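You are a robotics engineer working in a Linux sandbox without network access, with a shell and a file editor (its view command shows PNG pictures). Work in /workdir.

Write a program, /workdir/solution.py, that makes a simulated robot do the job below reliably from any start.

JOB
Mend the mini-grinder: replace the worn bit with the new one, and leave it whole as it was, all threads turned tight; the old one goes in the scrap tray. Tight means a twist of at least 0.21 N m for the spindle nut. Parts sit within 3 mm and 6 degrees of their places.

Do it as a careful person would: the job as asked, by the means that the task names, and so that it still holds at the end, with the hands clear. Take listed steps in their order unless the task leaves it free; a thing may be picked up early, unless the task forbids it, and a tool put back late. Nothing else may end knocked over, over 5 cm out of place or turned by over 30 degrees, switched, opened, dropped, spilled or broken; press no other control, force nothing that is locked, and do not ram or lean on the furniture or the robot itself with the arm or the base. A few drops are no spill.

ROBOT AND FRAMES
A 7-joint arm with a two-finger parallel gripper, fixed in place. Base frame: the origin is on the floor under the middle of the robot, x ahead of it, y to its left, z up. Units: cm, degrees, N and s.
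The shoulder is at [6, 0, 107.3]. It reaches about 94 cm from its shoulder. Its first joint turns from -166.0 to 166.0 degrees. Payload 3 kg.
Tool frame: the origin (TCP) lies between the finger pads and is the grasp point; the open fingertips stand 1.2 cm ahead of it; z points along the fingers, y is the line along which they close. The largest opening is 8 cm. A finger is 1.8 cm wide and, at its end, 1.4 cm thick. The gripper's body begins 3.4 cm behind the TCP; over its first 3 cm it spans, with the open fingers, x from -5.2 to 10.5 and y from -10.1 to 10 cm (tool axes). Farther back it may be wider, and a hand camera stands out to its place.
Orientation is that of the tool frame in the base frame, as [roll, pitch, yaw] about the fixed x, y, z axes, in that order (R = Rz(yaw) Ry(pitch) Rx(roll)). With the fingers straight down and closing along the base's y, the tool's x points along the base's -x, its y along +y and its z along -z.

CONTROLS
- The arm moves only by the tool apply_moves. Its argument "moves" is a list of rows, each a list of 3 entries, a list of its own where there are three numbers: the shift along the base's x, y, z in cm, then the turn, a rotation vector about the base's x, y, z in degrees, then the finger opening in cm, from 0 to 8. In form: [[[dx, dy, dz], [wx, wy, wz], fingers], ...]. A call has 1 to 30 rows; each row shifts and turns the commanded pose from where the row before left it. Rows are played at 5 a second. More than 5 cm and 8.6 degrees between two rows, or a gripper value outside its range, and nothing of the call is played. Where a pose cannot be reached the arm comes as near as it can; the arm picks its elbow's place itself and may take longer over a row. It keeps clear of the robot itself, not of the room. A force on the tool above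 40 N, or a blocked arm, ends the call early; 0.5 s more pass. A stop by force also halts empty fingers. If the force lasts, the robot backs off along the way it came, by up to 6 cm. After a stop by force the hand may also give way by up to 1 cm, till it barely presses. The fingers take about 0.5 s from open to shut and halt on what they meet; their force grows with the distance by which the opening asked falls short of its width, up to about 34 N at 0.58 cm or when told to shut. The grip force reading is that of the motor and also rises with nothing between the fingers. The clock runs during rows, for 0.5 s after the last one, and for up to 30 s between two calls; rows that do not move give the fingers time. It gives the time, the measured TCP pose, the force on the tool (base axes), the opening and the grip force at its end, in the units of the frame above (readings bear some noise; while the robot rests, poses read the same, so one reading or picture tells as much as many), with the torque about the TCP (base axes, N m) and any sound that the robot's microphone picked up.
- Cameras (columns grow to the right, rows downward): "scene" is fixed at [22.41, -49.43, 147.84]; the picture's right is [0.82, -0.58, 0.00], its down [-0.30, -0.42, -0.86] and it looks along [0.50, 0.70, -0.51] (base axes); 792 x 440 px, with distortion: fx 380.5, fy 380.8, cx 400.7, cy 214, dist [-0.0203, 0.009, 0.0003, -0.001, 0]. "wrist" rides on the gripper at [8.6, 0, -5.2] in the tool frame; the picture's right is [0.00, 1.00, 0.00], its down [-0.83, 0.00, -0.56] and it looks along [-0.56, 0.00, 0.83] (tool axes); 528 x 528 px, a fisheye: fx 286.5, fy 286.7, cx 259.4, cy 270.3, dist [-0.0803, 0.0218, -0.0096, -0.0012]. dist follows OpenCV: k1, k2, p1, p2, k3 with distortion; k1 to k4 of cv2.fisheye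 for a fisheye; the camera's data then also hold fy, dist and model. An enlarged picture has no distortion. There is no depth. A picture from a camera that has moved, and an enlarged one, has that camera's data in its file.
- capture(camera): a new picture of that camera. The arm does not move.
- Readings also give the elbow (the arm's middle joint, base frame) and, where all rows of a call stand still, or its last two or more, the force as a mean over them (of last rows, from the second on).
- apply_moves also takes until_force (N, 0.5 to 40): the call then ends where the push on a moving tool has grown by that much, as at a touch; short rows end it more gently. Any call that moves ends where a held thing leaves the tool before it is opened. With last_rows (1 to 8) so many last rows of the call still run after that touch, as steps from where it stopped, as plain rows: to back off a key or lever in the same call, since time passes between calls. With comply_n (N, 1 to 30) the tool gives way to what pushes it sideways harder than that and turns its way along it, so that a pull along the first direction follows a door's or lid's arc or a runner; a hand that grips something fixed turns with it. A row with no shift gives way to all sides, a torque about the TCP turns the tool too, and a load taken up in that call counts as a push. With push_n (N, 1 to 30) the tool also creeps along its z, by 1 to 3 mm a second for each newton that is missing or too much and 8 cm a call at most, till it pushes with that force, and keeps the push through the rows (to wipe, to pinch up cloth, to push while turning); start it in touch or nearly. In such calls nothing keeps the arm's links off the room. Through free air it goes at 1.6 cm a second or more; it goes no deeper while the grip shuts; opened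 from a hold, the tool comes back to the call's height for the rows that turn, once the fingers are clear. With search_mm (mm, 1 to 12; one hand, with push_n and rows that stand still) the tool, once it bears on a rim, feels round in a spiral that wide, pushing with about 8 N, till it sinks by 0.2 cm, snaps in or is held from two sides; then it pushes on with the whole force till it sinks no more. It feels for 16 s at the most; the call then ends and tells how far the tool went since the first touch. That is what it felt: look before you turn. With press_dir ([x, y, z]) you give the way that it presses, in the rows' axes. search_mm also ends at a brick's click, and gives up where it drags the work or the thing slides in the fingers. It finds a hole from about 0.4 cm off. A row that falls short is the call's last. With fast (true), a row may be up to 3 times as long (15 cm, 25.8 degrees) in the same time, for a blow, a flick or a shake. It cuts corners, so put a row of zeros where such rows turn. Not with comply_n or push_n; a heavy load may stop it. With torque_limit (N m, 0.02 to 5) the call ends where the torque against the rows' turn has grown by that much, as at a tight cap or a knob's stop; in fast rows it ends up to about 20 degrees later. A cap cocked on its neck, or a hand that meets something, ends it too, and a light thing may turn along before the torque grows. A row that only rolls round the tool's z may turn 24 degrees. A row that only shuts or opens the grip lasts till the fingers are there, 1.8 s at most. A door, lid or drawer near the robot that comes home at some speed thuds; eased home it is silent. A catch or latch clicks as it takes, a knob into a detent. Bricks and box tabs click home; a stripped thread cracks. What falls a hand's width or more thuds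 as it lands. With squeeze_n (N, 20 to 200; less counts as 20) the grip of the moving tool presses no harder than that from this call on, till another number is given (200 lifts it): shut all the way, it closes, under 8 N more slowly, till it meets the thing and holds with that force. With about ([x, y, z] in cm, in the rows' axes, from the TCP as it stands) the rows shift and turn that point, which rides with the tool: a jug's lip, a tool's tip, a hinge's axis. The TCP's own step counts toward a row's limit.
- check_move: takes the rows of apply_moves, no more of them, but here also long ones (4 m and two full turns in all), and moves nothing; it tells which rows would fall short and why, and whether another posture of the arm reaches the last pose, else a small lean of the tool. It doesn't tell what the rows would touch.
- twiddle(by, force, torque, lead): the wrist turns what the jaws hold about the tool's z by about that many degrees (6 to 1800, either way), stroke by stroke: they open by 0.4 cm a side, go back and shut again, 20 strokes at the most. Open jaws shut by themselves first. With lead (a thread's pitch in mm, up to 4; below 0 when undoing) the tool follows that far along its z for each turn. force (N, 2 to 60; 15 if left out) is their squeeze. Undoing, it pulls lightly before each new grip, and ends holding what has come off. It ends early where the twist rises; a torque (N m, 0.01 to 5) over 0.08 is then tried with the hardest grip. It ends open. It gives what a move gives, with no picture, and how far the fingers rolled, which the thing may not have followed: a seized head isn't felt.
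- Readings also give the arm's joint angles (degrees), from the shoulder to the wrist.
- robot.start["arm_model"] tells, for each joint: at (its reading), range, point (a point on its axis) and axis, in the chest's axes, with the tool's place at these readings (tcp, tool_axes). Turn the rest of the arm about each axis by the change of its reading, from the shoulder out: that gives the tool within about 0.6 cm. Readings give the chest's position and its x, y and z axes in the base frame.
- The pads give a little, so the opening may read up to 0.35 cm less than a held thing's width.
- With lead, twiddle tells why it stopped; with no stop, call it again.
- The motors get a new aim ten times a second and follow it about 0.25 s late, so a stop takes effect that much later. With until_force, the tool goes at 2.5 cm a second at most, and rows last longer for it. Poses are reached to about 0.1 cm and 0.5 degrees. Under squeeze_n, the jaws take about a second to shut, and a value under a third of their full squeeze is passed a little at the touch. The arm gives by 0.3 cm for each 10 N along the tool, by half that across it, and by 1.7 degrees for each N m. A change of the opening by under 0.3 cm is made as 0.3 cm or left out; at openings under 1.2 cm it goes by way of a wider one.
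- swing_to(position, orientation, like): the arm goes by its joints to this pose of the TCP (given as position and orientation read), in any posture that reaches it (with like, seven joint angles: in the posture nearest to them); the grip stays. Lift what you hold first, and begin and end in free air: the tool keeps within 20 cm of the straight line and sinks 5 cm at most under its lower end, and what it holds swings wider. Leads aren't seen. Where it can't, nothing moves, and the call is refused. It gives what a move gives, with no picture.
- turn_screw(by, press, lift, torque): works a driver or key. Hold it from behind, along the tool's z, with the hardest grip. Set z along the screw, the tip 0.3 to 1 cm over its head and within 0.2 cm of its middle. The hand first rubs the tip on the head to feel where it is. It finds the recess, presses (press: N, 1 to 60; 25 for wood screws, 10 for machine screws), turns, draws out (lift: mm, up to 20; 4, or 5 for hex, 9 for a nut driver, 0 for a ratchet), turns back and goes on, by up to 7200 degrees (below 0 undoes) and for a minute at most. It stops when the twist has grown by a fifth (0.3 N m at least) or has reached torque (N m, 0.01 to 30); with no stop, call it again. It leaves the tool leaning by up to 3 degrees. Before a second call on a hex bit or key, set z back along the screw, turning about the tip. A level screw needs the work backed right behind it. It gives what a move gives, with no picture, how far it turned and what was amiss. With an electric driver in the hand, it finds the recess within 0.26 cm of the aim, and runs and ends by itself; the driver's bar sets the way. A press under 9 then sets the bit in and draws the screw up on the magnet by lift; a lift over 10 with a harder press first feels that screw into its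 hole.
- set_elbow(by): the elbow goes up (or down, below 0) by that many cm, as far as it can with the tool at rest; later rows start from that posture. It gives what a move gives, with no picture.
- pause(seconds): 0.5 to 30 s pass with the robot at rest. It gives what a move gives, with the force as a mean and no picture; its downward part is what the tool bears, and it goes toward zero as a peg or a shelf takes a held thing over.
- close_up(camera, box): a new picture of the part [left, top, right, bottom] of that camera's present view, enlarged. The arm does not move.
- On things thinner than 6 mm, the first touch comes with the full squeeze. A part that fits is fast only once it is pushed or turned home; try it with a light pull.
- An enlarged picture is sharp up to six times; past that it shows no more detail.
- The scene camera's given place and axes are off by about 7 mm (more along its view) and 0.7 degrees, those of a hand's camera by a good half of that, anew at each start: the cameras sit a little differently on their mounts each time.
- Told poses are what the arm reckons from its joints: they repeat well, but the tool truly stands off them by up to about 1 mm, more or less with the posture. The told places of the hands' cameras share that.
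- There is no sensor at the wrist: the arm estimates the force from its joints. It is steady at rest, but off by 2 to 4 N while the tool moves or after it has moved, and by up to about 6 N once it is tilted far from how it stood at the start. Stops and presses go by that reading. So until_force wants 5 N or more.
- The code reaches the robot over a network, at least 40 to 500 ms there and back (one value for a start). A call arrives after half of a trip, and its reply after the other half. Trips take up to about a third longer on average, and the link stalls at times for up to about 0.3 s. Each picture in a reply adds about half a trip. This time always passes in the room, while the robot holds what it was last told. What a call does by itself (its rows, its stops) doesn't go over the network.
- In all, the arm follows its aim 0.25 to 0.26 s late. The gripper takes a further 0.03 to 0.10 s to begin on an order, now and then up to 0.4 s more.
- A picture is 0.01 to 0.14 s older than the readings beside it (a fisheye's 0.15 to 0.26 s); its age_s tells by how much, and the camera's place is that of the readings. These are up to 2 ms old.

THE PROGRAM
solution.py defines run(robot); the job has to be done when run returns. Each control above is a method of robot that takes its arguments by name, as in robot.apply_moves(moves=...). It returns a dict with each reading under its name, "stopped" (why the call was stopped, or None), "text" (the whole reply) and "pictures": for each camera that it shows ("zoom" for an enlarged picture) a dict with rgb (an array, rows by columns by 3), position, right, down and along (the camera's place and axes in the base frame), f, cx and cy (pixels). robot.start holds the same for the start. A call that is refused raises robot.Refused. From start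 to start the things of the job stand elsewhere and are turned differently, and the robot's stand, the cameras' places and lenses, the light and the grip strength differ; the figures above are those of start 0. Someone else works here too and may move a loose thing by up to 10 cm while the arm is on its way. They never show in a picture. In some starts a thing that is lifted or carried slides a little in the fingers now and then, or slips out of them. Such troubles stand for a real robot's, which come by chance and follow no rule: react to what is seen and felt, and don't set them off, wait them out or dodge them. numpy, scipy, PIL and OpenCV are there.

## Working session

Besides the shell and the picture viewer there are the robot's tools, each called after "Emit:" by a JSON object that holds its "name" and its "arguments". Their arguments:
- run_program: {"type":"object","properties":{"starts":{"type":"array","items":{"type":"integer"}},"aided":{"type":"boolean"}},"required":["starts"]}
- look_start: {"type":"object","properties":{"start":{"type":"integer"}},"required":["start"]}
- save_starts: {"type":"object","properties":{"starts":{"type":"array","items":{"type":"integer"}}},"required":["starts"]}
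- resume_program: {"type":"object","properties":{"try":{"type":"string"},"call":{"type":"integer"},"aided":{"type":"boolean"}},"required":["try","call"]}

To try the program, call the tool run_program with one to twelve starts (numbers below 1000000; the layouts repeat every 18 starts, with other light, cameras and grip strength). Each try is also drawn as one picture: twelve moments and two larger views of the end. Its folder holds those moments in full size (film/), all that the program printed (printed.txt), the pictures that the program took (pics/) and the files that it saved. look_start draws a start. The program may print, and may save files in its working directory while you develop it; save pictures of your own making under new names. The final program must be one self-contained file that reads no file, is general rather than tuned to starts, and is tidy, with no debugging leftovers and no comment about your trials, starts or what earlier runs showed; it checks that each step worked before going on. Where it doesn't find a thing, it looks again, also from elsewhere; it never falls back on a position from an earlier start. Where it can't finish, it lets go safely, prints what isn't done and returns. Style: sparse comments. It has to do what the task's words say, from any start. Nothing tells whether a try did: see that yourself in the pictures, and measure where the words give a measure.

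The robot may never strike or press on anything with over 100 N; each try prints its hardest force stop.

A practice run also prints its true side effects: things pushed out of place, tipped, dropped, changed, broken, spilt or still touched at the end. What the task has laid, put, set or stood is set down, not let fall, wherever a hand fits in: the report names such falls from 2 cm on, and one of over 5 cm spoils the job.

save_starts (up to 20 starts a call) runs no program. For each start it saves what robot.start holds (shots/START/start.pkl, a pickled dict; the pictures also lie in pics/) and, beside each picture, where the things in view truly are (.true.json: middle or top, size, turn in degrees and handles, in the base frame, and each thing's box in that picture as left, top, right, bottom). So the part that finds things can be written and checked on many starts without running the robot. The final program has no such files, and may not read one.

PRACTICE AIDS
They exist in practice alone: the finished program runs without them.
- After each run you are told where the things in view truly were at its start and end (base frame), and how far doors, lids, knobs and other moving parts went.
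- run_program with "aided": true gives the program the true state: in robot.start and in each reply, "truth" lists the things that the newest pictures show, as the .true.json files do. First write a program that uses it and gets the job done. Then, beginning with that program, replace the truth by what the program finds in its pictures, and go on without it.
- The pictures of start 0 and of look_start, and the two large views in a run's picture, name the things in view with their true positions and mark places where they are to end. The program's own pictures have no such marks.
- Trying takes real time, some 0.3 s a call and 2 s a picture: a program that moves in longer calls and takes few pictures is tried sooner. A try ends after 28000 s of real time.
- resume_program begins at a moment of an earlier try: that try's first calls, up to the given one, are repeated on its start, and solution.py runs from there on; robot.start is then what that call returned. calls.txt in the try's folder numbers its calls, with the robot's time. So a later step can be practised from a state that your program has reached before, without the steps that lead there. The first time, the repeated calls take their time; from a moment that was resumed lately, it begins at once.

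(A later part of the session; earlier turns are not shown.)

```bash
cd /workdir/dev; ls; wc -l p*.py dbg.py; cat build.sh; cat dbg.py; cat p1_geom.py p2_view.py
```

```text
base.py
build.sh
calib.pkl
core0.py
dbg.py
e1.py
e2.py
e3.py
e4.py
e5.py
lib.py
mont.py
old
p1_geom.py
p2_view.py
p3_grid.py
p4_shape.py
p5_arm.py
p6_bench.py
p7_job.py
pv.py
s1.py
s2.py
t1.py
t10.py
t11.py
t12.py
t13.py
t14.py
t15.py
t2.py
t3.py
t4.py
t5.py
t6.py
t7.py
t8.py
t9.py
  103 p1_geom.py
  188 p2_view.py
  132 p3_grid.py
  198 p4_shape.py
  107 p5_arm.py
  171 p6_bench.py
  472 p7_job.py
   23 pv.py
   87 dbg.py
 1481 total
#!/bin/bash
cd /workdir/dev; cat p[0-9]_*.py > ../solution.py
for f in "$@"; do cat $f >> ../solution.py; done
python3 -c "import ast;ast.parse(open('/workdir/solution.py').read())" && wc -l ../solution.py


# ======== development only
np.set_printoptions(precision=2, suppress=True, linewidth=200)
import pickle as _pk, builtins as _b
_n = [0]
_lf = open('log.txt', 'w')
def _p(*a):
    _b.print('%.0f c%d' % (_S[0]._clock, _S[0]._calls), *a, file=_lf, flush=True)
def print(*a):
    _p(*a); _b.print('%.0f c%d' % (_S[0]._clock, _S[0]._calls), *[str(x)[:90] for x in a])
_S = [None]
def _truth(job, name):
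    for t in getattr(job.robot, '_truth', None) or []:
        if t['name'] == name: return t
def _dump(view, fn, **k):
    raw = dict(view.raw); raw['rgb'] = cv2.imencode('.png', raw['rgb'])[1]
    P = lambda p: p and (p.p, p.R)
    _pk.dump(dict(pic=raw, mount=P(view.told.inverse() @ view.pose), tool=P(view.tool), opening=view.opening, white=view.white,
                  truth=_S[0]._truth, **{a: P(b) if isinstance(b, Pose) else b for a, b in k.items()}), open(fn, 'wb'))
_vi = View.__init__
def _vi2(s, picture, mount=None, tool=None, opening=8.0, white=210.0):
    _vi(s, picture, mount, tool, opening, white); s.raw = picture; s.white = white
View.__init__ = _vi2
def _log(self, tag, *a):
    if tag in ('see', 'search'):
        shape, pose, score, view = a
        _n[0] += 1
        im = view.raw['rgb'].copy()
        for u in view.project(pose(shape.shown(pose, view)[0])):
            cv2.circle(im, (int(u[0] * 16), int(u[1] * 16)), 13, (0, 255, 0), -1, cv2.LINE_AA, 4)
        cv2.putText(im, '%d %s %.2f' % (_n[0], shape.name, score), (5, 22), 0, .8, (255, 255, 0), 2)
        cv2.imwrite('fit%03d.jpg' % _n[0], im[..., ::-1])
        _dump(view, 'fit%03d.pkl' % _n[0], name=shape.name, pose=pose, score=score, tag=tag, held=self.held is shape, grinder=self.grinder)
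        tr = _truth(self, shape.name); e = ''
        if tr: e = 'err %s' % (pose.p + (pose.axis * .82 if shape is HOOD else 0) - tr['centre'])
        if self.held is shape:
            h = self.arm.pose.inverse() @ pose
            _p('#%d held %s %s ax %s s%.2f %s' % (_n[0], shape.name, h.p, h.axis, score, e))
        else:
            _p('#%d %s %s %s tilt %.0f s%.2f %s' % (_n[0], tag, shape.name, pose.p, pose.tilt, score, e))
    else:
        _p(tag, *[getattr(x, 'name', None) or (x if isinstance(x, str) else np.round(x, 2)) for x in a])
Job.log = _log
_look = Job.look
def _look2(self):
    v = _look(self); _dump(v, 'look%03d.pkl' % _S[0]._calls, grinder=self.grinder, parts={s.name: (p.p, p.R) for s, p in (self.parts() if self.grinder else {}).items()}); return v
Job.look = _look2
class _Spy:
    def __init__(s, r):
        s._r = r; s.start = r.start; s.Refused = r.Refused; s._clock = r.start['clock']; s._truth = r.start.get('truth'); s._calls = 0; _S[0] = s
    def __getattr__(s, n):
        f = getattr(s._r, n)
        def g(**k):
            o = f(**k); s._calls += 1
            s._clock = o.get('clock', s._clock)
            if o.get('truth') and o.get('pictures'): s._truth = o['truth']
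            if n == 'twiddle':
                _p('twiddle', k['by'], o['position'], o['width'], o.get('fingers rolled'), o.get('strokes'), o['stopped'], o.get('sound', ''))
            elif o.get('stopped') and not k.get('until_force') or 'out of reach' in o['text'] or 'sound' in o or k.get('search_mm') or k.get('torque_limit'):
                ex = [l[:140] for l in o['text'].split('\n') if l.split(':')[0] not in ('clock','position','orientation','contact_force','ft_torque','width','gripper_force','joint angles','elbow','chest position','chest axes',"joints allow a turn about the tool's z of",'mean force')]
                _p(n, o.get('position'), ex)
            return o
        return g
_solve = solve_mount
def solve_mount(*a):
    r = _solve(*a); _p('mount', len(a[0]), r[0].p, rot_vector(r[0].R), 'G', r[1].p, round(r[1].yaw, 1), 'scatter %.3f' % r[2]); return r
_sg = Job.see_grinder
def _sg2(self, *a, **k):
    g = self.grinder; m = _sg(self, *a, **k)
    d = self.grinder.p - g.p
    if np.abs(d).max() > .06 and self.mount: _p('grinder shift', d, round(self.grinder.yaw - g.yaw, 1))
    return m
Job.see_grinder = _sg2
_rec = Job.recover
_cnt = [0]
def _rec2(self):
    _cnt[0] += 1
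    if _cnt[0] > 5: raise SystemError('dev: too many troubles')
    _rec(self)
Job.recover = _rec2
_run = run
def run(robot):
    spy = _Spy(robot)
    try: _run(spy)
    except Exception as e:
        import traceback; _p(traceback.format_exc()); print('CRASH', repr(e))
"""Mends the mini-grinder: hood and nut off, worn bit to the scrap tray, new bit, nut and hood on."""
from collections import namedtuple

import cv2
import numpy as np
from scipy import ndimage
from scipy.optimize import least_squares
from scipy.spatial.transform import Rotation

X, Y, UP = np.eye(3)


class Trouble(Exception):
    pass


# ---------------------------------------------------------------- geometry

def rot(vector):
    return Rotation.from_rotvec(vector, degrees=True).as_matrix()


def rot_z(angle):
    return rot([0.0, 0.0, angle])


def rot_vector(matrix):
    return Rotation.from_matrix(matrix).as_rotvec(degrees=True)


def unit(v):
    return v / (np.linalg.norm(v, axis=-1, keepdims=True) + 1e-12)


def flat(v):
    return np.array([v[0], v[1], 0.0])


def at_height(p, z):
    return np.array([p[0], p[1], z])


def bearing(v):
    return np.degrees(np.arctan2(v[1], v[0]))


def toward(angle):
    return rot_z(angle)[:, 0]


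def wrap(angle, period=360.0):
    return (angle + period / 2) % period - period / 2


def angle_between(a, b):
    return np.degrees(np.arccos(np.clip(unit(a) @ unit(b), -1, 1)))


def swing(a, b):
    """The least rotation that takes direction a to direction b."""
    return rot(unit(np.cross(a, b)) * angle_between(a, b))


def lattice(*axes):
    return np.stack(np.meshgrid(*axes, indexing="ij"), -1).reshape(-1, len(axes)).astype(float)


class Pose:
    def __init__(self, p, R=None):
        self.p = np.array(p, float)
        self.R = np.eye(3) if R is None else np.array(R, float)

    def __call__(self, points):
        return np.asarray(points, float) @ self.R.T + self.p

    def __matmul__(self, other):
        return Pose(self(other.p), self.R @ other.R)

    def local(self, points):
        return (np.asarray(points, float) - self.p) @ self.R

    def inverse(self):
        return Pose(-self.p @ self.R, self.R.T)

    def shifted(self, by):
        return Pose(self.p + by, self.R)

    def nudged(self, q):
        return Pose(self.p + q[:3], rot(q[3:6]) @ self.R)

    @property
    def yaw(self):
        return bearing(self.R[:, 0])

    @property
    def axis(self):
        return self.R[:, 2]

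    @property
    def tilt(self):
        return angle_between(self.axis, UP)


# ---------------------------------------------------------------- pictures

class View:
    """A picture with its camera; `mount` is how the camera truly sits against its told place."""

    def __init__(self, picture, mount=None, tool=None, opening=8.0, white=210.0):
        axes = np.array([picture["right"], picture["down"], picture["along"]], float).T
        self.told = Pose(picture["position"], Rotation.from_matrix(axes).as_matrix())
        self.pose = self.told @ mount if mount else self.told
        self.tool, self.opening = tool, opening
        self.f = np.array([picture["f"], picture.get("fy", picture["f"])], float)
        self.c = np.array([picture["cx"], picture["cy"]], float)
        self.model = picture.get("model")
        self.dist = np.array(picture.get("dist", np.zeros(5)), float)
        self.size = np.array(picture["rgb"].shape[1::-1])
        self.image = (cv2.GaussianBlur(picture["rgb"].astype(np.float32), (0, 0), 0.8) + 12) / np.float32(white)

    def project(self, points, pose=None):
        c = (pose or self.pose).local(points)
        k = self.dist
        if self.model == "fisheye":
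            r = np.hypot(c[..., 0], c[..., 1]) + 1e-9
            t = np.minimum(np.arctan2(r, c[..., 2]), 1.25)
            xy = c[..., :2] * (t * np.polyval([*k[::-1], 1], t * t) / r)[..., None]
        else:
            xy = c[..., :2] / np.maximum(c[..., 2:], 1e-3)
            r2 = np.minimum((xy ** 2).sum(-1, keepdims=True), 2.0)
            xy = xy * (1 + k[0] * r2 + k[1] * r2 * r2)
        return xy * self.f + self.c

    def inside(self, uv, margin=1.0):
        ok = ((uv >= margin) & (uv <= self.size - 1 - margin)).all(-1)
        if self.model == "fisheye":
            ok &= np.linalg.norm((uv - self.c) / self.f, axis=-1) < 0.96
        return ok

    def sees(self, points, margin=1.0):
        """True where a point is in the picture and not behind the hand."""
        points = np.asarray(points, float)
        ok = self.inside(self.project(points), margin)
        if self.tool is not None:
            eye, there = self.tool.local(self.pose.p), self.tool.local(points)
            ray = there - eye
            ok &= ray[..., 2] > -0.27 * ray[..., 0]
            for finger in fingers(self.opening):
                ok &= ~finger.blocks(eye, there)
        return ok

    def colours(self, points):
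        return sample(self.image, self.project(points))

    def scale(self, point):
        """Pixels to the cm at this point."""
        return self.f[0] / np.linalg.norm(np.asarray(point) - self.pose.p)


def sample(image, uv):
    """Bilinear samples; uv may have any shape."""
    count = uv[..., 0].size
    maps = np.zeros((-(-count // 1024) * 1024 or 1024, 2), np.float32)
    maps[:count] = uv.reshape(-1, 2)
    out = cv2.remap(image, maps.reshape(-1, 1024, 2), None, cv2.INTER_LINEAR, borderMode=cv2.BORDER_REPLICATE)
    return out.reshape(len(maps), -1)[:count].reshape(uv.shape[:-1] + image.shape[2:])


def image_normals(view, points, tangents, outward=None, pose=None):
    uv = view.project(points, pose)
    t = unit(view.project(points + 0.01 * tangents, pose) - uv)
    n = np.stack([-t[..., 1], t[..., 0]], -1)
    if outward is not None:
        side = ((view.project(points + 0.01 * outward, pose) - uv) * n).sum(-1, keepdims=True)
        n = n * np.where(side < 0, -1, 1)
    return uv, n


def slopes(image, uv, normals, reach):
    """The image's slope along each normal, from -reach to reach pixels, as a share of its brightness there."""
    steps = np.arange(-reach - 1, reach + 2)
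    line = uv[:, None] + steps[:, None] * normals[:, None]
    side = (normals[:, ::-1] * [1, -1])[:, None]
    values = sum(sample(image, line + s * side) for s in (-2, 0, 2)) / 3
    return (values[:, 2:] - values[:, :-2]) / (2 * values.mean((1, 2), keepdims=True))


def peaks(strength, pull=0.5):
    """Offset and height of the best peak of each row, nearer ones preferred."""
    reach = strength.shape[1] // 2
    left, mid, right = strength[:, :-2], strength[:, 1:-1], strength[:, 2:]
    steps = np.arange(1 - reach, reach)
    worth = np.where((mid >= left) & (mid > right), mid, 0) * (1 - pull * np.abs(steps) / reach)
    rows, best = np.arange(len(mid)), worth.argmax(1)
    a, b, c = left[rows, best], mid[rows, best], right[rows, best]
    fine = np.clip(0.5 * (a - c) / np.minimum(a - 2 * b + c, -1e-9), -0.5, 0.5)
    return steps[best] + fine, np.where(worth[rows, best] > 0, b, 0)


class Convex:
    """A convex prism: a polygon (anticlockwise) between two heights."""

    def __init__(self, polygon, low, high):
        polygon = np.array(polygon, float)
        d = unit(np.roll(polygon, -1, 0) - polygon)
        sides = np.c_[d[:, 1], -d[:, 0], np.zeros(len(d))]
        self.polygon, self.low, self.high = polygon, low, high
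        self.corners = np.vstack([np.c_[polygon, np.full(len(polygon), z)] for z in (low, high)])
        self.normals = np.vstack([sides, UP, -UP])
        self.offsets = np.r_[(sides[:, :2] * polygon).sum(1), high, -low]

    def holds(self, points, grow=0.0):
        return (points @ self.normals.T < self.offsets + grow).all(-1)

    def blocks(self, eye, points, reach=1.0, shrink=0.0):
        gap = self.offsets - shrink - self.normals @ eye
        rate = (points - eye) @ self.normals.T
        t = gap / np.where(np.abs(rate) < 1e-9, 1e-9, rate)
        enter = np.where(rate <= -1e-9, t, 0).max(-1)
        return enter < np.where(rate > -1e-9, t, reach).min(-1).clip(max=reach)


def block(x0, x1, y0, y1, z0, z1):
    return Convex([(x0, y0), (x1, y0), (x1, y1), (x0, y1)], z0, z1)


def fingers(opening):
    """Both fingers in the tool frame, a little too large."""
    w = opening / 2 - 0.08
    spans = ((w, w + 1.65, -1.3, 1.3), (w + 0.5, w + 3.0, -3.6, -0.6))
    return [block(-1.15, 1.05, *sorted((s * a, s * b)), z0, z1) for a, b, z0, z1 in spans for s in (1, -1)]


# ---------------------------------------------------------------- colours, against the white of the grinder's grid

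def ramp(x, zero, one):
    return np.clip((x - zero) / (one - zero), 0, 1)


def tints(rgb):
    """Warmth (red against blue), greenness and brightness, all logarithmic."""
    r, g, b = np.moveaxis(np.log(rgb), -1, 0)
    return r - b, g - (r + b) / 2, (r + g + b) / 3


def is_red(rgb):
    warm, green, _ = tints(rgb)
    return ramp(warm, 0.5, 0.9) * ramp(green, -0.1, -0.2)


def is_rust(rgb):
    warm, green, _ = tints(rgb)
    hue = green / np.maximum(warm, 0.1)
    return ramp(warm, 0.55, 0.8) * ramp(hue, -0.12, -0.04) * ramp(hue, 0.28, 0.22)


def is_yellow(rgb):
    warm, green, _ = tints(rgb)
    return ramp(warm, 0.5, 0.8) * ramp(green, 0.15, 0.3)


def is_wood(rgb):
    warm, green, _ = tints(rgb)
    return ramp(warm, 0.1, 0.2) * ramp(green, -0.18, -0.1) * ramp(warm / 2 - green, 0.0, 0.06)


def is_blue(rgb):
    warm, green, _ = tints(rgb)
    return ramp(warm, -0.5, -0.8) * ramp(green, -0.1, 0.0)


def is_table(rgb):
    warm, green, _ = tints(rgb)
    return ramp(green, 0.05, 0.09) * ramp(warm, -0.65, -0.5) * ramp(warm / 2 - green, 0.0, -0.06)


def is_grey(rgb):
    warm, green, level = tints(rgb)
    return ramp(np.abs(green), 0.11, 0.06) * ramp(np.abs(warm), 0.4, 0.25) * ramp(level, -2.2, -1.8)


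def is_white(rgb):
    warm, _, level = tints(rgb)
    return is_grey(rgb) * ramp(warm, 0.32, 0.18) * ramp(level, -1.4, -0.5)


def is_black(rgb):
    warm, green, level = tints(rgb)
    return ramp(level + 3 * np.maximum(np.abs(green) - 0.04, 0), -1.0, -1.3) * ramp(np.abs(warm), 1.0, 0.7)
```

```bash
cd /workdir/dev; cat p7_job.py
```

```text
# ---------------------------------------------------------------- the job

THREAD = 1.25
TIGHT = 0.35


class Job:
    def __init__(self, robot):
        self.robot, self.arm = robot, Arm(robot)
        self.mount, self.white = None, 210.0
        self.grinder = self.bench = self.lens = self.camera = None
        self.mounted, self.loose = {WORN, NUT, HOOD}, {}
        self.held = self.in_hand = self.grip = None
        self.tries = 0

    @property
    def front(self):
        return self.grinder.yaw - 90

    def parts(self, but=None):
        poses = {**{shape: self.grinder @ shape.seat for shape in self.mounted}, **self.loose}
        return {shape: pose for shape, pose in poses.items() if shape not in (but, self.held)}

    def forget(self, shape):
        self.mounted.discard(shape)
        self.loose.pop(shape, None)

    def room(self, but=None):
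        return Room(self.bench, self.grinder, self.parts(but))

    # ------------------------------------------------------------ looking

    def view(self, picture):
        return View(picture, self.mount, self.arm.pose, self.arm.width, self.white)

    def look(self):
        self.arm.settle()
        self.lens = self.view(self.robot.capture(camera="wrist")["pictures"]["wrist"])
        self.camera = self.arm.pose.inverse() @ self.lens.pose
        return self.lens

    def look_closely(self, point, radius):
        self.arm.settle()
        camera = self.arm.pose @ self.camera
        half = np.clip(radius * self.lens.f[0] / np.linalg.norm(point - camera.p), 44, 160)
        middle = np.clip(self.lens.project(point, camera), half, self.lens.size - 1 - half)
        box = [int(v) for v in (*(middle - half), *(middle + half))]
        return self.view(self.robot.close_up(camera="wrist", box=box)["pictures"]["zoom"])

    def see_grinder(self, slack=0.0):
        """Follows the grinder if it is off by more than the slack; True if it has been moved."""
        found = spot_grinder(self.look(), self.grinder.p, self.grinder.yaw)
        if not found:
            raise Trouble("the grinder is not in view")
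        found = Pose(found.p, rot_z(found.yaw))
        shift = np.linalg.norm(found(BODY.corners) - self.grinder(BODY.corners), axis=1).max()
        if shift > slack:
            self.grinder = found
        return shift > 1.5

    def overview(self, place, aside=0.0, back=7.0):
        out = azimuth(place)
        self.arm.opening = 0.0 if self.held else 8.0
        height = 15.0 if self.held else 24.5
        self.travel(drawn_in(Pose(place + rot_z(out) @ [-back, aside, height], hand(out + 180))))

    def find_grinder(self):
        self.grinder = self.bench = self.mount = None
        places = likely_grinders(View(self.robot.capture(camera="scene")["pictures"]["scene"]))
        sweep = sorted(range(-90, 91, 30), key=lambda a: abs(a - azimuth(self.arm.pose.p)))
        for place in places + [at_height(SHOULDER, USUAL_LEVEL) + 65 * toward(a) for a in sweep]:
            self.overview(place)
            found = spot_grinder(self.look(), place, None, (0, 1.5, -1.5, 3, -3, 4.5, -4.5))
            if found:
                self.grinder, self.white = found, self.white * grid_white(self.lens, found)
                return
        raise Trouble("the grinder was not found")

    def calibrate(self):
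        """Works out how the hand's camera truly sits, from the grid seen from several sides."""
        sightings = []
        for turn, lean, height in ((0, 0, 16), (0, 20, 13), (-65, 0, 12), (0, -20, 14), (65, 0, 12), (0, 0, 10)):
            self.travel(drawn_in(Pose(self.grinder([0, -2, height]), hand(self.front + turn, lean))))
            found = spot_grinder(self.look(), self.grinder.p, self.grinder.yaw)
            if found:
                sightings.append((self.lens.told, found.inverse() @ self.lens.pose))
        if len(sightings) < (5 if self.tries < 2 else 4):
            raise Trouble("the grid was not seen from enough sides")
        mount, grinder, scatter = solve_mount(sightings, self.grinder)
        if scatter > 0.15 + 0.04 * self.tries:
            raise Trouble("the views of the grid disagree")
        self.mount, self.grinder = mount, grinder

    def survey(self):
        """Looks over the whole bench, so that whatever has been moved is known."""
        for _ in range(2):
            self.overview(self.grinder.p, aside=(0, 0, 5, -5)[self.tries % 4])
            if not self.see_grinder(slack=0.7):
                break
        self.bench = Bench(self.lens, self.grinder, self.parts())

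    def get_bearings(self):
        self.find_grinder()
        self.survey()
        self.calibrate()

    def see_part(self, shape, poses, give=(0.5, 0.5, 0.5, 5, 5, 5)):
        """The part's pose, if a close look finds it at or near one of the expected poses."""
        middle = np.mean([pose.p for pose in poses], 0)
        view = self.look_closely(middle, 1.15 * shape.size + 1.0 + np.linalg.norm(poses[0].p - middle))
        fits = [fit_part(shape, pose, view, give, pose.R) for pose in poses]
        pose, score = max(((p, s * shape.coloured(p, view)) for p, s in fits), key=lambda fit: fit[1])
        self.log("see", shape, pose, score, view)
        return pose if score > 0.45 - 0.02 * self.tries else None

    def see_seat(self, shape):
        """The part's pose in the grinder's frame, if it is on its seat or perched over it."""
        raised = [self.grinder @ shape.seat.shifted(UP * up) for up in np.arange(0, 4.3 - shape.lowest(shape.seat), 0.35)]
        pose = self.see_part(shape, raised, [0.05, 0.05, 0.3, 2, 2, 2] if shape.round else [0.3, 0.3, 0.3, 5, 5, 5])
        return pose and self.grinder.inverse() @ pose

    def see_held(self):
        """Follows the part as it slides in the fingers."""
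        tool = self.arm.pose
        slid = [self.in_hand.nudged(np.array([x, 0, z, 0, turn, 0]))
                for x, z, turn in lattice((0, -0.5, 0.5), (0, -0.3, 0.4, 0.8), (0, -15, 15))]
        pose = self.see_part(self.held, [tool @ p for p in slid])
        if pose:
            self.in_hand = tool.inverse() @ pose
        if not self.holding():
            raise Trouble(f"the {self.held.name} has slipped out")

    def holding(self):
        return self.arm.width > self.grip.width - 0.6

    def inspect(self, shape, place):
        """A close look for a part that may lie at this place in any way."""
        room, out = self.room(shape), azimuth(place) + 180
        for turn in (0, 45, -45, 90, -90, 130, -130):
            tool = drawn_in(Pose(place + 13 * UP, hand(out + turn)))
            tool = tool.shifted(UP * max(0.0, 1.0 - room.spare(tool, 8.0)))
            eye = self.grinder.local((tool @ self.camera).p)
            if not BODY.blocks(eye, self.grinder.local(place + 0.3 * UP), shrink=-0.1):
                break
        self.arm.opening = 8.0
        self.travel(tool)
        middle = colour_middle(shape, self.look(), place + 0.6 * shape.size * UP)
        view = self.look_closely(middle, shape.size + 2.0)
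        pose, score = search_part(shape, view, at_height(middle, place[2]))
        self.log("search", shape, pose, score, view)
        return pose if score > 0.55 - 0.03 * self.tries and -0.6 < shape.lowest(pose) - place[2] < 2.0 else None

    def find(self, shape):
        """Looks for a part on the bench, from one place after another."""
        bench = self.bench
        others = [pose.p for other, pose in self.loose.items() if other.round]
        for aside, back in ((18, 5), (-18, 5), (0, -8), (0, 22), (None, None)):
            on_table, on_grid = ([p for p in places if all(np.linalg.norm(p - o) > 2.5 for o in others)]
                                 for places in bench.likely(shape, self.grinder))
            for place in on_table[:1] + on_grid[:1] + on_table[1:3]:
                pose = self.inspect(shape, place)
                if pose:
                    return pose
            if aside is not None:
                self.overview(self.grinder.p, aside, back)
                bench = Bench(self.look(), self.grinder, self.parts())
        raise Trouble(f"the {shape.name} was not found")

    def locate(self, shape):
        if shape not in self.parts():
            pose = self.find(shape)
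            if np.linalg.norm((self.grinder.local(pose.p) - shape.seat.p)[:2]) < 0.5 and pose.tilt < 10:
                self.mounted.add(shape)
            else:
                self.loose[shape] = pose
        return self.parts()[shape]

    # ------------------------------------------------------------ handling

    def travel(self, target):
        """Up, across and down, no higher than it takes to pass over everything."""
        arm = self.arm
        z = target.p[2]
        if self.bench:
            points = [hand_points(max(arm.width, arm.opening))]
            points += [self.in_hand(self.held.corners)] if self.held else []
            way = arm.path(*(Pose(flat(pose.p), pose.R) for pose in (arm.pose, target)), 1.0)
            z = self.room().lift(way, np.vstack(points))
        step = 3.0 if self.held else 4.5
        if arm.pose.p[2] < z - 0.2:
            arm.go(Pose(at_height(arm.pose.p, z), arm.pose.R), step)
        if target.p[2] < z - 0.2:
            arm.go(Pose(at_height(target.p, z), target.R), step)
            arm.go(target, 1.5, until_force=12)
        else:
            arm.go(target, step)

    def plan_grip(self, shape, pose):
        """The tool's pose, the opening and the grip that take the part as upright and as squarely as there is room for."""
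        if shape.round:
            base = bearing(pose.axis) if pose.tilt > 6 else self.front
        else:
            base = bearing(pose.R[:, np.abs(pose.R[2, :2]).argmin()])
        heading, lean, side = lattice(base + np.arange(0, 360, 6), LEANS, (0, -8, 8, -16, 16)).T
        axes = hand(heading, lean, side)
        pitch = pitch_in_hand(shape, pose.axis @ axes)
        effort = 0.2 * np.abs(pitch) + 10 * (np.abs(pitch) > 6) + np.abs(pitch - pitch.clip(LEANS[0], LEANS[-1]))
        effort += 0.02 * (np.abs(wrap(heading - self.front)) + np.abs(lean))
        options = []
        for grip in shape.grips:
            cosine = np.abs(axes[:, :, 1] @ (pose.axis if grip.across is None else pose.R @ grip.across)).clip(max=1)
            skew = np.degrees(np.arcsin(cosine) if grip.across is None else np.arccos(cosine))
            options += [(effort[i] + grip.cost + 1.2 * skew[i] + 10 * depth + 8 * tight, i, grip, skew[i], depth, tight)
                        for i in np.flatnonzero(skew < 33) for depth in (0.9, 1.25, 1.55) for tight in (False, True)]
        room = self.room(shape)
        for _, i, grip, skew, depth, tight in sorted(options, key=lambda option: option[0]):
            tool, opening = Pose(pose(grip.point) - depth * axes[i, :, 2], axes[i]), grip.width + 1.6 + 0.03 * skew
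            if room.allows(tool, opening, tight) and not shape.touches(pose, tool(hand_points(opening))):
                return tool, opening, grip
        self.loose.pop(shape, None)
        raise Trouble(f"there is no room to take the {shape.name}")

    def approach(self, shape, pose):
        """Brings the open fingers round the part, looking once more on the way; gives the part's pose."""
        tool, self.arm.opening, _ = self.plan_grip(shape, pose)
        self.travel(tool.shifted(4.0 * UP))
        if shape in self.mounted:
            if self.see_grinder():
                raise Trouble("the grinder has been moved")
            seen = self.see_seat(shape)
            seen = seen and self.grinder @ (Pose(seen.p * UP) if shape.round else seen)
        else:
            seen = self.see_part(shape, [pose])
        if not seen:
            self.forget(shape)
            raise Trouble(f"the {shape.name} is not where it was")
        seen = shape.upright(seen)
        tool, self.arm.opening, self.grip = self.plan_grip(shape, seen)
        if np.linalg.norm(rot_vector(tool.R @ self.arm.pose.R.T)) > 12:
            self.travel(tool.shifted(4.0 * UP))
        self.arm.go(tool.shifted(3.0 * UP))
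        self.arm.lower(tool.p[2], force=8, step=0.5)
        if self.arm.pose.p[2] > tool.p[2] + 0.25:
            raise Trouble(f"the fingers met something on the way to the {shape.name}")
        return seen

    def take(self, shape):
        if self.held is shape:
            return
        pose = self.approach(shape, self.locate(shape))
        if shape is NUT and shape in self.mounted:
            pose = self.unscrew()
        opening = self.arm.opening
        self.arm.set_fingers(0)
        if abs(self.arm.width - self.grip.width) > 0.35:
            self.arm.set_fingers(opening)
            raise Trouble(f"the fingers did not close on the {shape.name}")
        self.held, self.in_hand = shape, squared(self.arm.pose.inverse() @ pose, self.grip)
        lift = 5.0 if shape in self.mounted else 2.0
        self.forget(shape)
        self.arm.go(self.arm.pose.shifted(UP * lift), 0.7)
        self.see_held()

    def release(self):
        self.held = None
        self.arm.set_fingers(self.arm.width + 1.4)

    def plan_set_down(self, spots):
        """The tool's pose that stands the held part on one of the (cost, place) spots, as upright as may be."""
        shape, held = self.held, self.in_hand
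        pitch = pitch_in_hand(shape, held.axis)
        options = []
        for heading, lean in lattice(self.front + np.arange(0, 360, 15), [pitch.clip(LEANS[0], LEANS[-1]), *LEANS]):
            if abs(lean - pitch) < max(26, abs(pitch) - 20):
                R = hand(heading, lean)
                offset = (shape.resting(R @ held.R, np.zeros(3)) @ held.inverse()).p
                cost = 0.4 * abs(lean - pitch) + 0.015 * abs(wrap(heading - self.front))
                options += [(cost + extra + 8 * tight, place + offset, R, tight) for extra, place in spots for tight in (False, True)]
        room = self.room()
        for _, p, R, tight in sorted(options, key=lambda option: option[0]):
            if room.allows(Pose(p, R), self.arm.width + 1.4, tight):
                return Pose(p, R)
        raise Trouble(f"there is no room to set the {shape.name} down")

    def set_down(self, spots, ground):
        shape, tool = self.held, self.plan_set_down(spots)
        place = at_height((tool @ self.in_hand).p, spots[0][1][2])
        self.travel(tool.shifted(3.5 * UP))
        self.see_held()
        view, around = self.look(), place + np.c_[ring(shape.size + 1.0), np.zeros(48)]
        shown = view.sees(around) & ~shape.covers(self.arm.pose @ self.in_hand, view.pose.p, around, 0.4)
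        if shown.sum() > 8 and ground(view.colours(around[shown])).mean() < 0.75 - 0.15 * self.tries:
            raise Trouble(f"the place for the {shape.name} is not clear")
        tool = tool.shifted(UP * (place[2] - shape.lowest(tool @ self.in_hand)))
        self.arm.go(tool.shifted(0.8 * UP), 1.0, until_force=8)
        self.arm.lower(tool.p[2] - 0.5)
        if self.arm.pose.p[2] > tool.p[2] + 0.5 + 0.2 * self.tries:
            raise Trouble(f"something is in the way of the {shape.name}")
        pose = shape.upright(self.arm.pose @ self.in_hand)
        self.release()
        if pose.tilt < 30:
            self.loose[shape] = shape.resting(swing(pose.axis, UP) @ pose.R, at_height(pose.p, place[2]))
        self.arm.rise(3.0)

    def park(self):
        """Sets the held part on a free place on the table nearby, out of the way of the other parts."""
        bench, size = self.bench, self.held.size
        clear = bench.depth(bench.free & (self.room().exact < bench.level + 0.1))[::7, ::7]
        places = bench.points[::7, ::7][clear > size + 2]

        def distance(point):
            return np.linalg.norm((places - point)[:, :2], axis=1)

        cost = 0.2 * distance(self.arm.pose.p) - clear[clear > size + 2].clip(max=max(size + 3.5, 8))
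        cost += 0.5 * (distance(SHOULDER) - 70).clip(min=0)
        for other, pose in self.loose.items():
            cost += 0.6 * (10 + max(size, other.size) - distance(pose.p)).clip(min=0)
        self.set_down([(cost[i], places[i]) for i in np.argsort(cost)[:60]], is_table)

    # ------------------------------------------------------------ the steps

    def unscrew(self):
        for _ in range(4):
            if "come off" in self.arm.twiddle(by=-1440, lead=-THREAD, force=25, torque=1.0):
                return self.arm.pose @ Pose([0, 0, 1.1], DOWN)
        raise Trouble("the nut does not come off")

    def take_off(self, shape):
        if self.held is shape or shape.lowest(self.locate(shape)) > self.bench.level + 1.5:
            self.take(shape)
            self.park()

    def scrap(self):
        if self.bench.tray is None:
            raise Trouble("the scrap tray was not found")
        if WORN in self.loose and self.bench.in_tray(WORN):
            return
        self.take(WORN)
        self.set_down([(0.0, self.bench.points[self.bench.tray].mean(0) + Bench.FLOOR * UP)], is_blue)
        self.survey()
        if not self.bench.in_tray(WORN):
            raise Trouble("the worn bit is not in the tray")

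    def fetch(self, shape):
        """Takes the part so that it points along the fingers, standing it up first where it doesn't."""
        fresh_grip = self.held is shape and self.tries > 1
        for _ in range(5):
            self.take(shape)
            if not fresh_grip and self.grip is shape.grips[0] and shape.upright(Pose(UP, DOWN) @ self.in_hand).tilt < 10:
                return
            fresh_grip = False
            self.park()
            self.survey()
        raise Trouble(f"the {shape.name} would not stand up")

    def seating_pose(self):
        seat = self.grinder @ self.held.seat
        if self.held.round:
            R = hand(self.front) @ self.in_hand.R
            seat = Pose(seat.p, swing(self.held.upright(Pose(UP, R)).axis, UP) @ R)
        return seat @ self.in_hand.inverse()

    def put_on(self, shape, stop=0.0):
        """Lowers the part over the spindle till it rests, `stop` above its seat."""
        self.fetch(shape)
        hover = UP * (5.0 - shape.lowest(shape.seat))
        self.travel(self.seating_pose().shifted(hover))
        for _ in range(3):
            if self.see_grinder():
                raise Trouble("the grinder has been moved")
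            self.see_held()
            tool = self.seating_pose()
            error = np.linalg.norm(tool.p + hover - self.arm.pose.p)
            self.arm.go(tool.shifted(hover))
            if error < 0.12:
                break
        goal = tool.p[2] + stop
        self.arm.lower(goal - 0.4)
        self.log("lowered", shape, self.arm.pose.p[2] - goal)
        if self.holding() and self.arm.pose.p[2] > goal + 0.2:
            self.arm.feel_for_hole()
            self.arm.lower(goal - 0.4)
            self.log("felt", shape, self.arm.pose.p[2] - goal)
        if self.holding() and self.arm.pose.p[2] > goal + 0.2:
            raise Trouble(f"the {shape.name} does not go on")
        self.mounted.add(shape)
        self.release()

    def seat_error(self, shape):
        """How high the part stands over its seat; infinite if it is not square on it."""
        grip = shape.grips[0]
        self.arm.opening = grip.width + 2.5
        self.travel(Pose(self.grinder(shape.seat(grip.point) + 5.0 * UP), hand(self.front)))
        self.see_grinder()
        pose = self.see_seat(shape)
        if not pose:
            self.forget(shape)
            raise Trouble(f"the {shape.name} is not on the grinder")
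        shift = pose.p - shape.seat.p
        self.log("seat", shape, shift, pose.tilt)
        square = np.linalg.norm(shift[:2]) < 0.3 and pose.tilt < 4 and (shape.round or abs(pose.yaw) < 4)
        return shift[2] if square else np.inf

    def is_on(self, shape, within):
        if self.held is not shape:
            self.locate(shape)
        return shape in self.mounted and self.seat_error(shape) < within

    def fit(self, shape):
        if not self.is_on(shape, 0.22):
            self.put_on(shape)
            if not self.is_on(shape, 0.22):
                raise Trouble(f"the {shape.name} is not down on its seat")

    def screw_on(self):
        if not self.is_on(NUT, 0.95):
            self.put_on(NUT, stop=0.7)
        for _ in range(5):
            self.approach(NUT, self.grinder @ NUT.seat)
            if "torque" in self.arm.twiddle(by=1440, lead=THREAD, force=20, torque=TIGHT):
                break
        else:
            raise Trouble("the nut does not get tight")
        if not self.is_on(NUT, 0.2):
            self.take(NUT)
            raise Trouble("the nut stuck above the bit")

    def recover(self):
        if self.held and not self.holding():
            self.held = None
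        self.arm.opening = 0.0 if self.held else min(8.0, max(self.arm.width, 3.0))
        self.arm.rise(5.0)

    def attempt(self, step):
        for self.tries in range(7):
            try:
                if self.mount:
                    self.survey()
                step()
                return True
            except (Trouble, self.robot.Refused) as trouble:
                print(f"Trouble: {trouble}")
                self.recover()
        return False

    def let_go(self):
        if self.held and not self.attempt(lambda: self.held and self.park()):
            self.arm.lower(self.bench.level, step=1.0)
            self.release()
            self.arm.rise(10.0)

    def log(self, *_):
        pass


def run(robot):
    job = Job(robot)
    steps = [("find the grinder", job.get_bearings),
             ("find the new bit", lambda: job.locate(NEW)),
             ("take the hood off", lambda: job.take_off(HOOD)),
             ("take the nut off", lambda: job.take_off(NUT)),
             ("put the worn bit in the scrap tray", job.scrap),
             ("fit the new bit", lambda: job.fit(NEW)),
             ("screw the nut on tight", job.screw_on),
             ("fit the hood", lambda: job.fit(HOOD)),
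             ("see that the worn bit is still in the tray", job.scrap)]
    for index, (_, step) in enumerate(steps):
        if not job.attempt(step):
            job.let_go()
            print("Not done:", "; ".join(what for what, _ in steps[index:]))
            return
    print("Done.")
```

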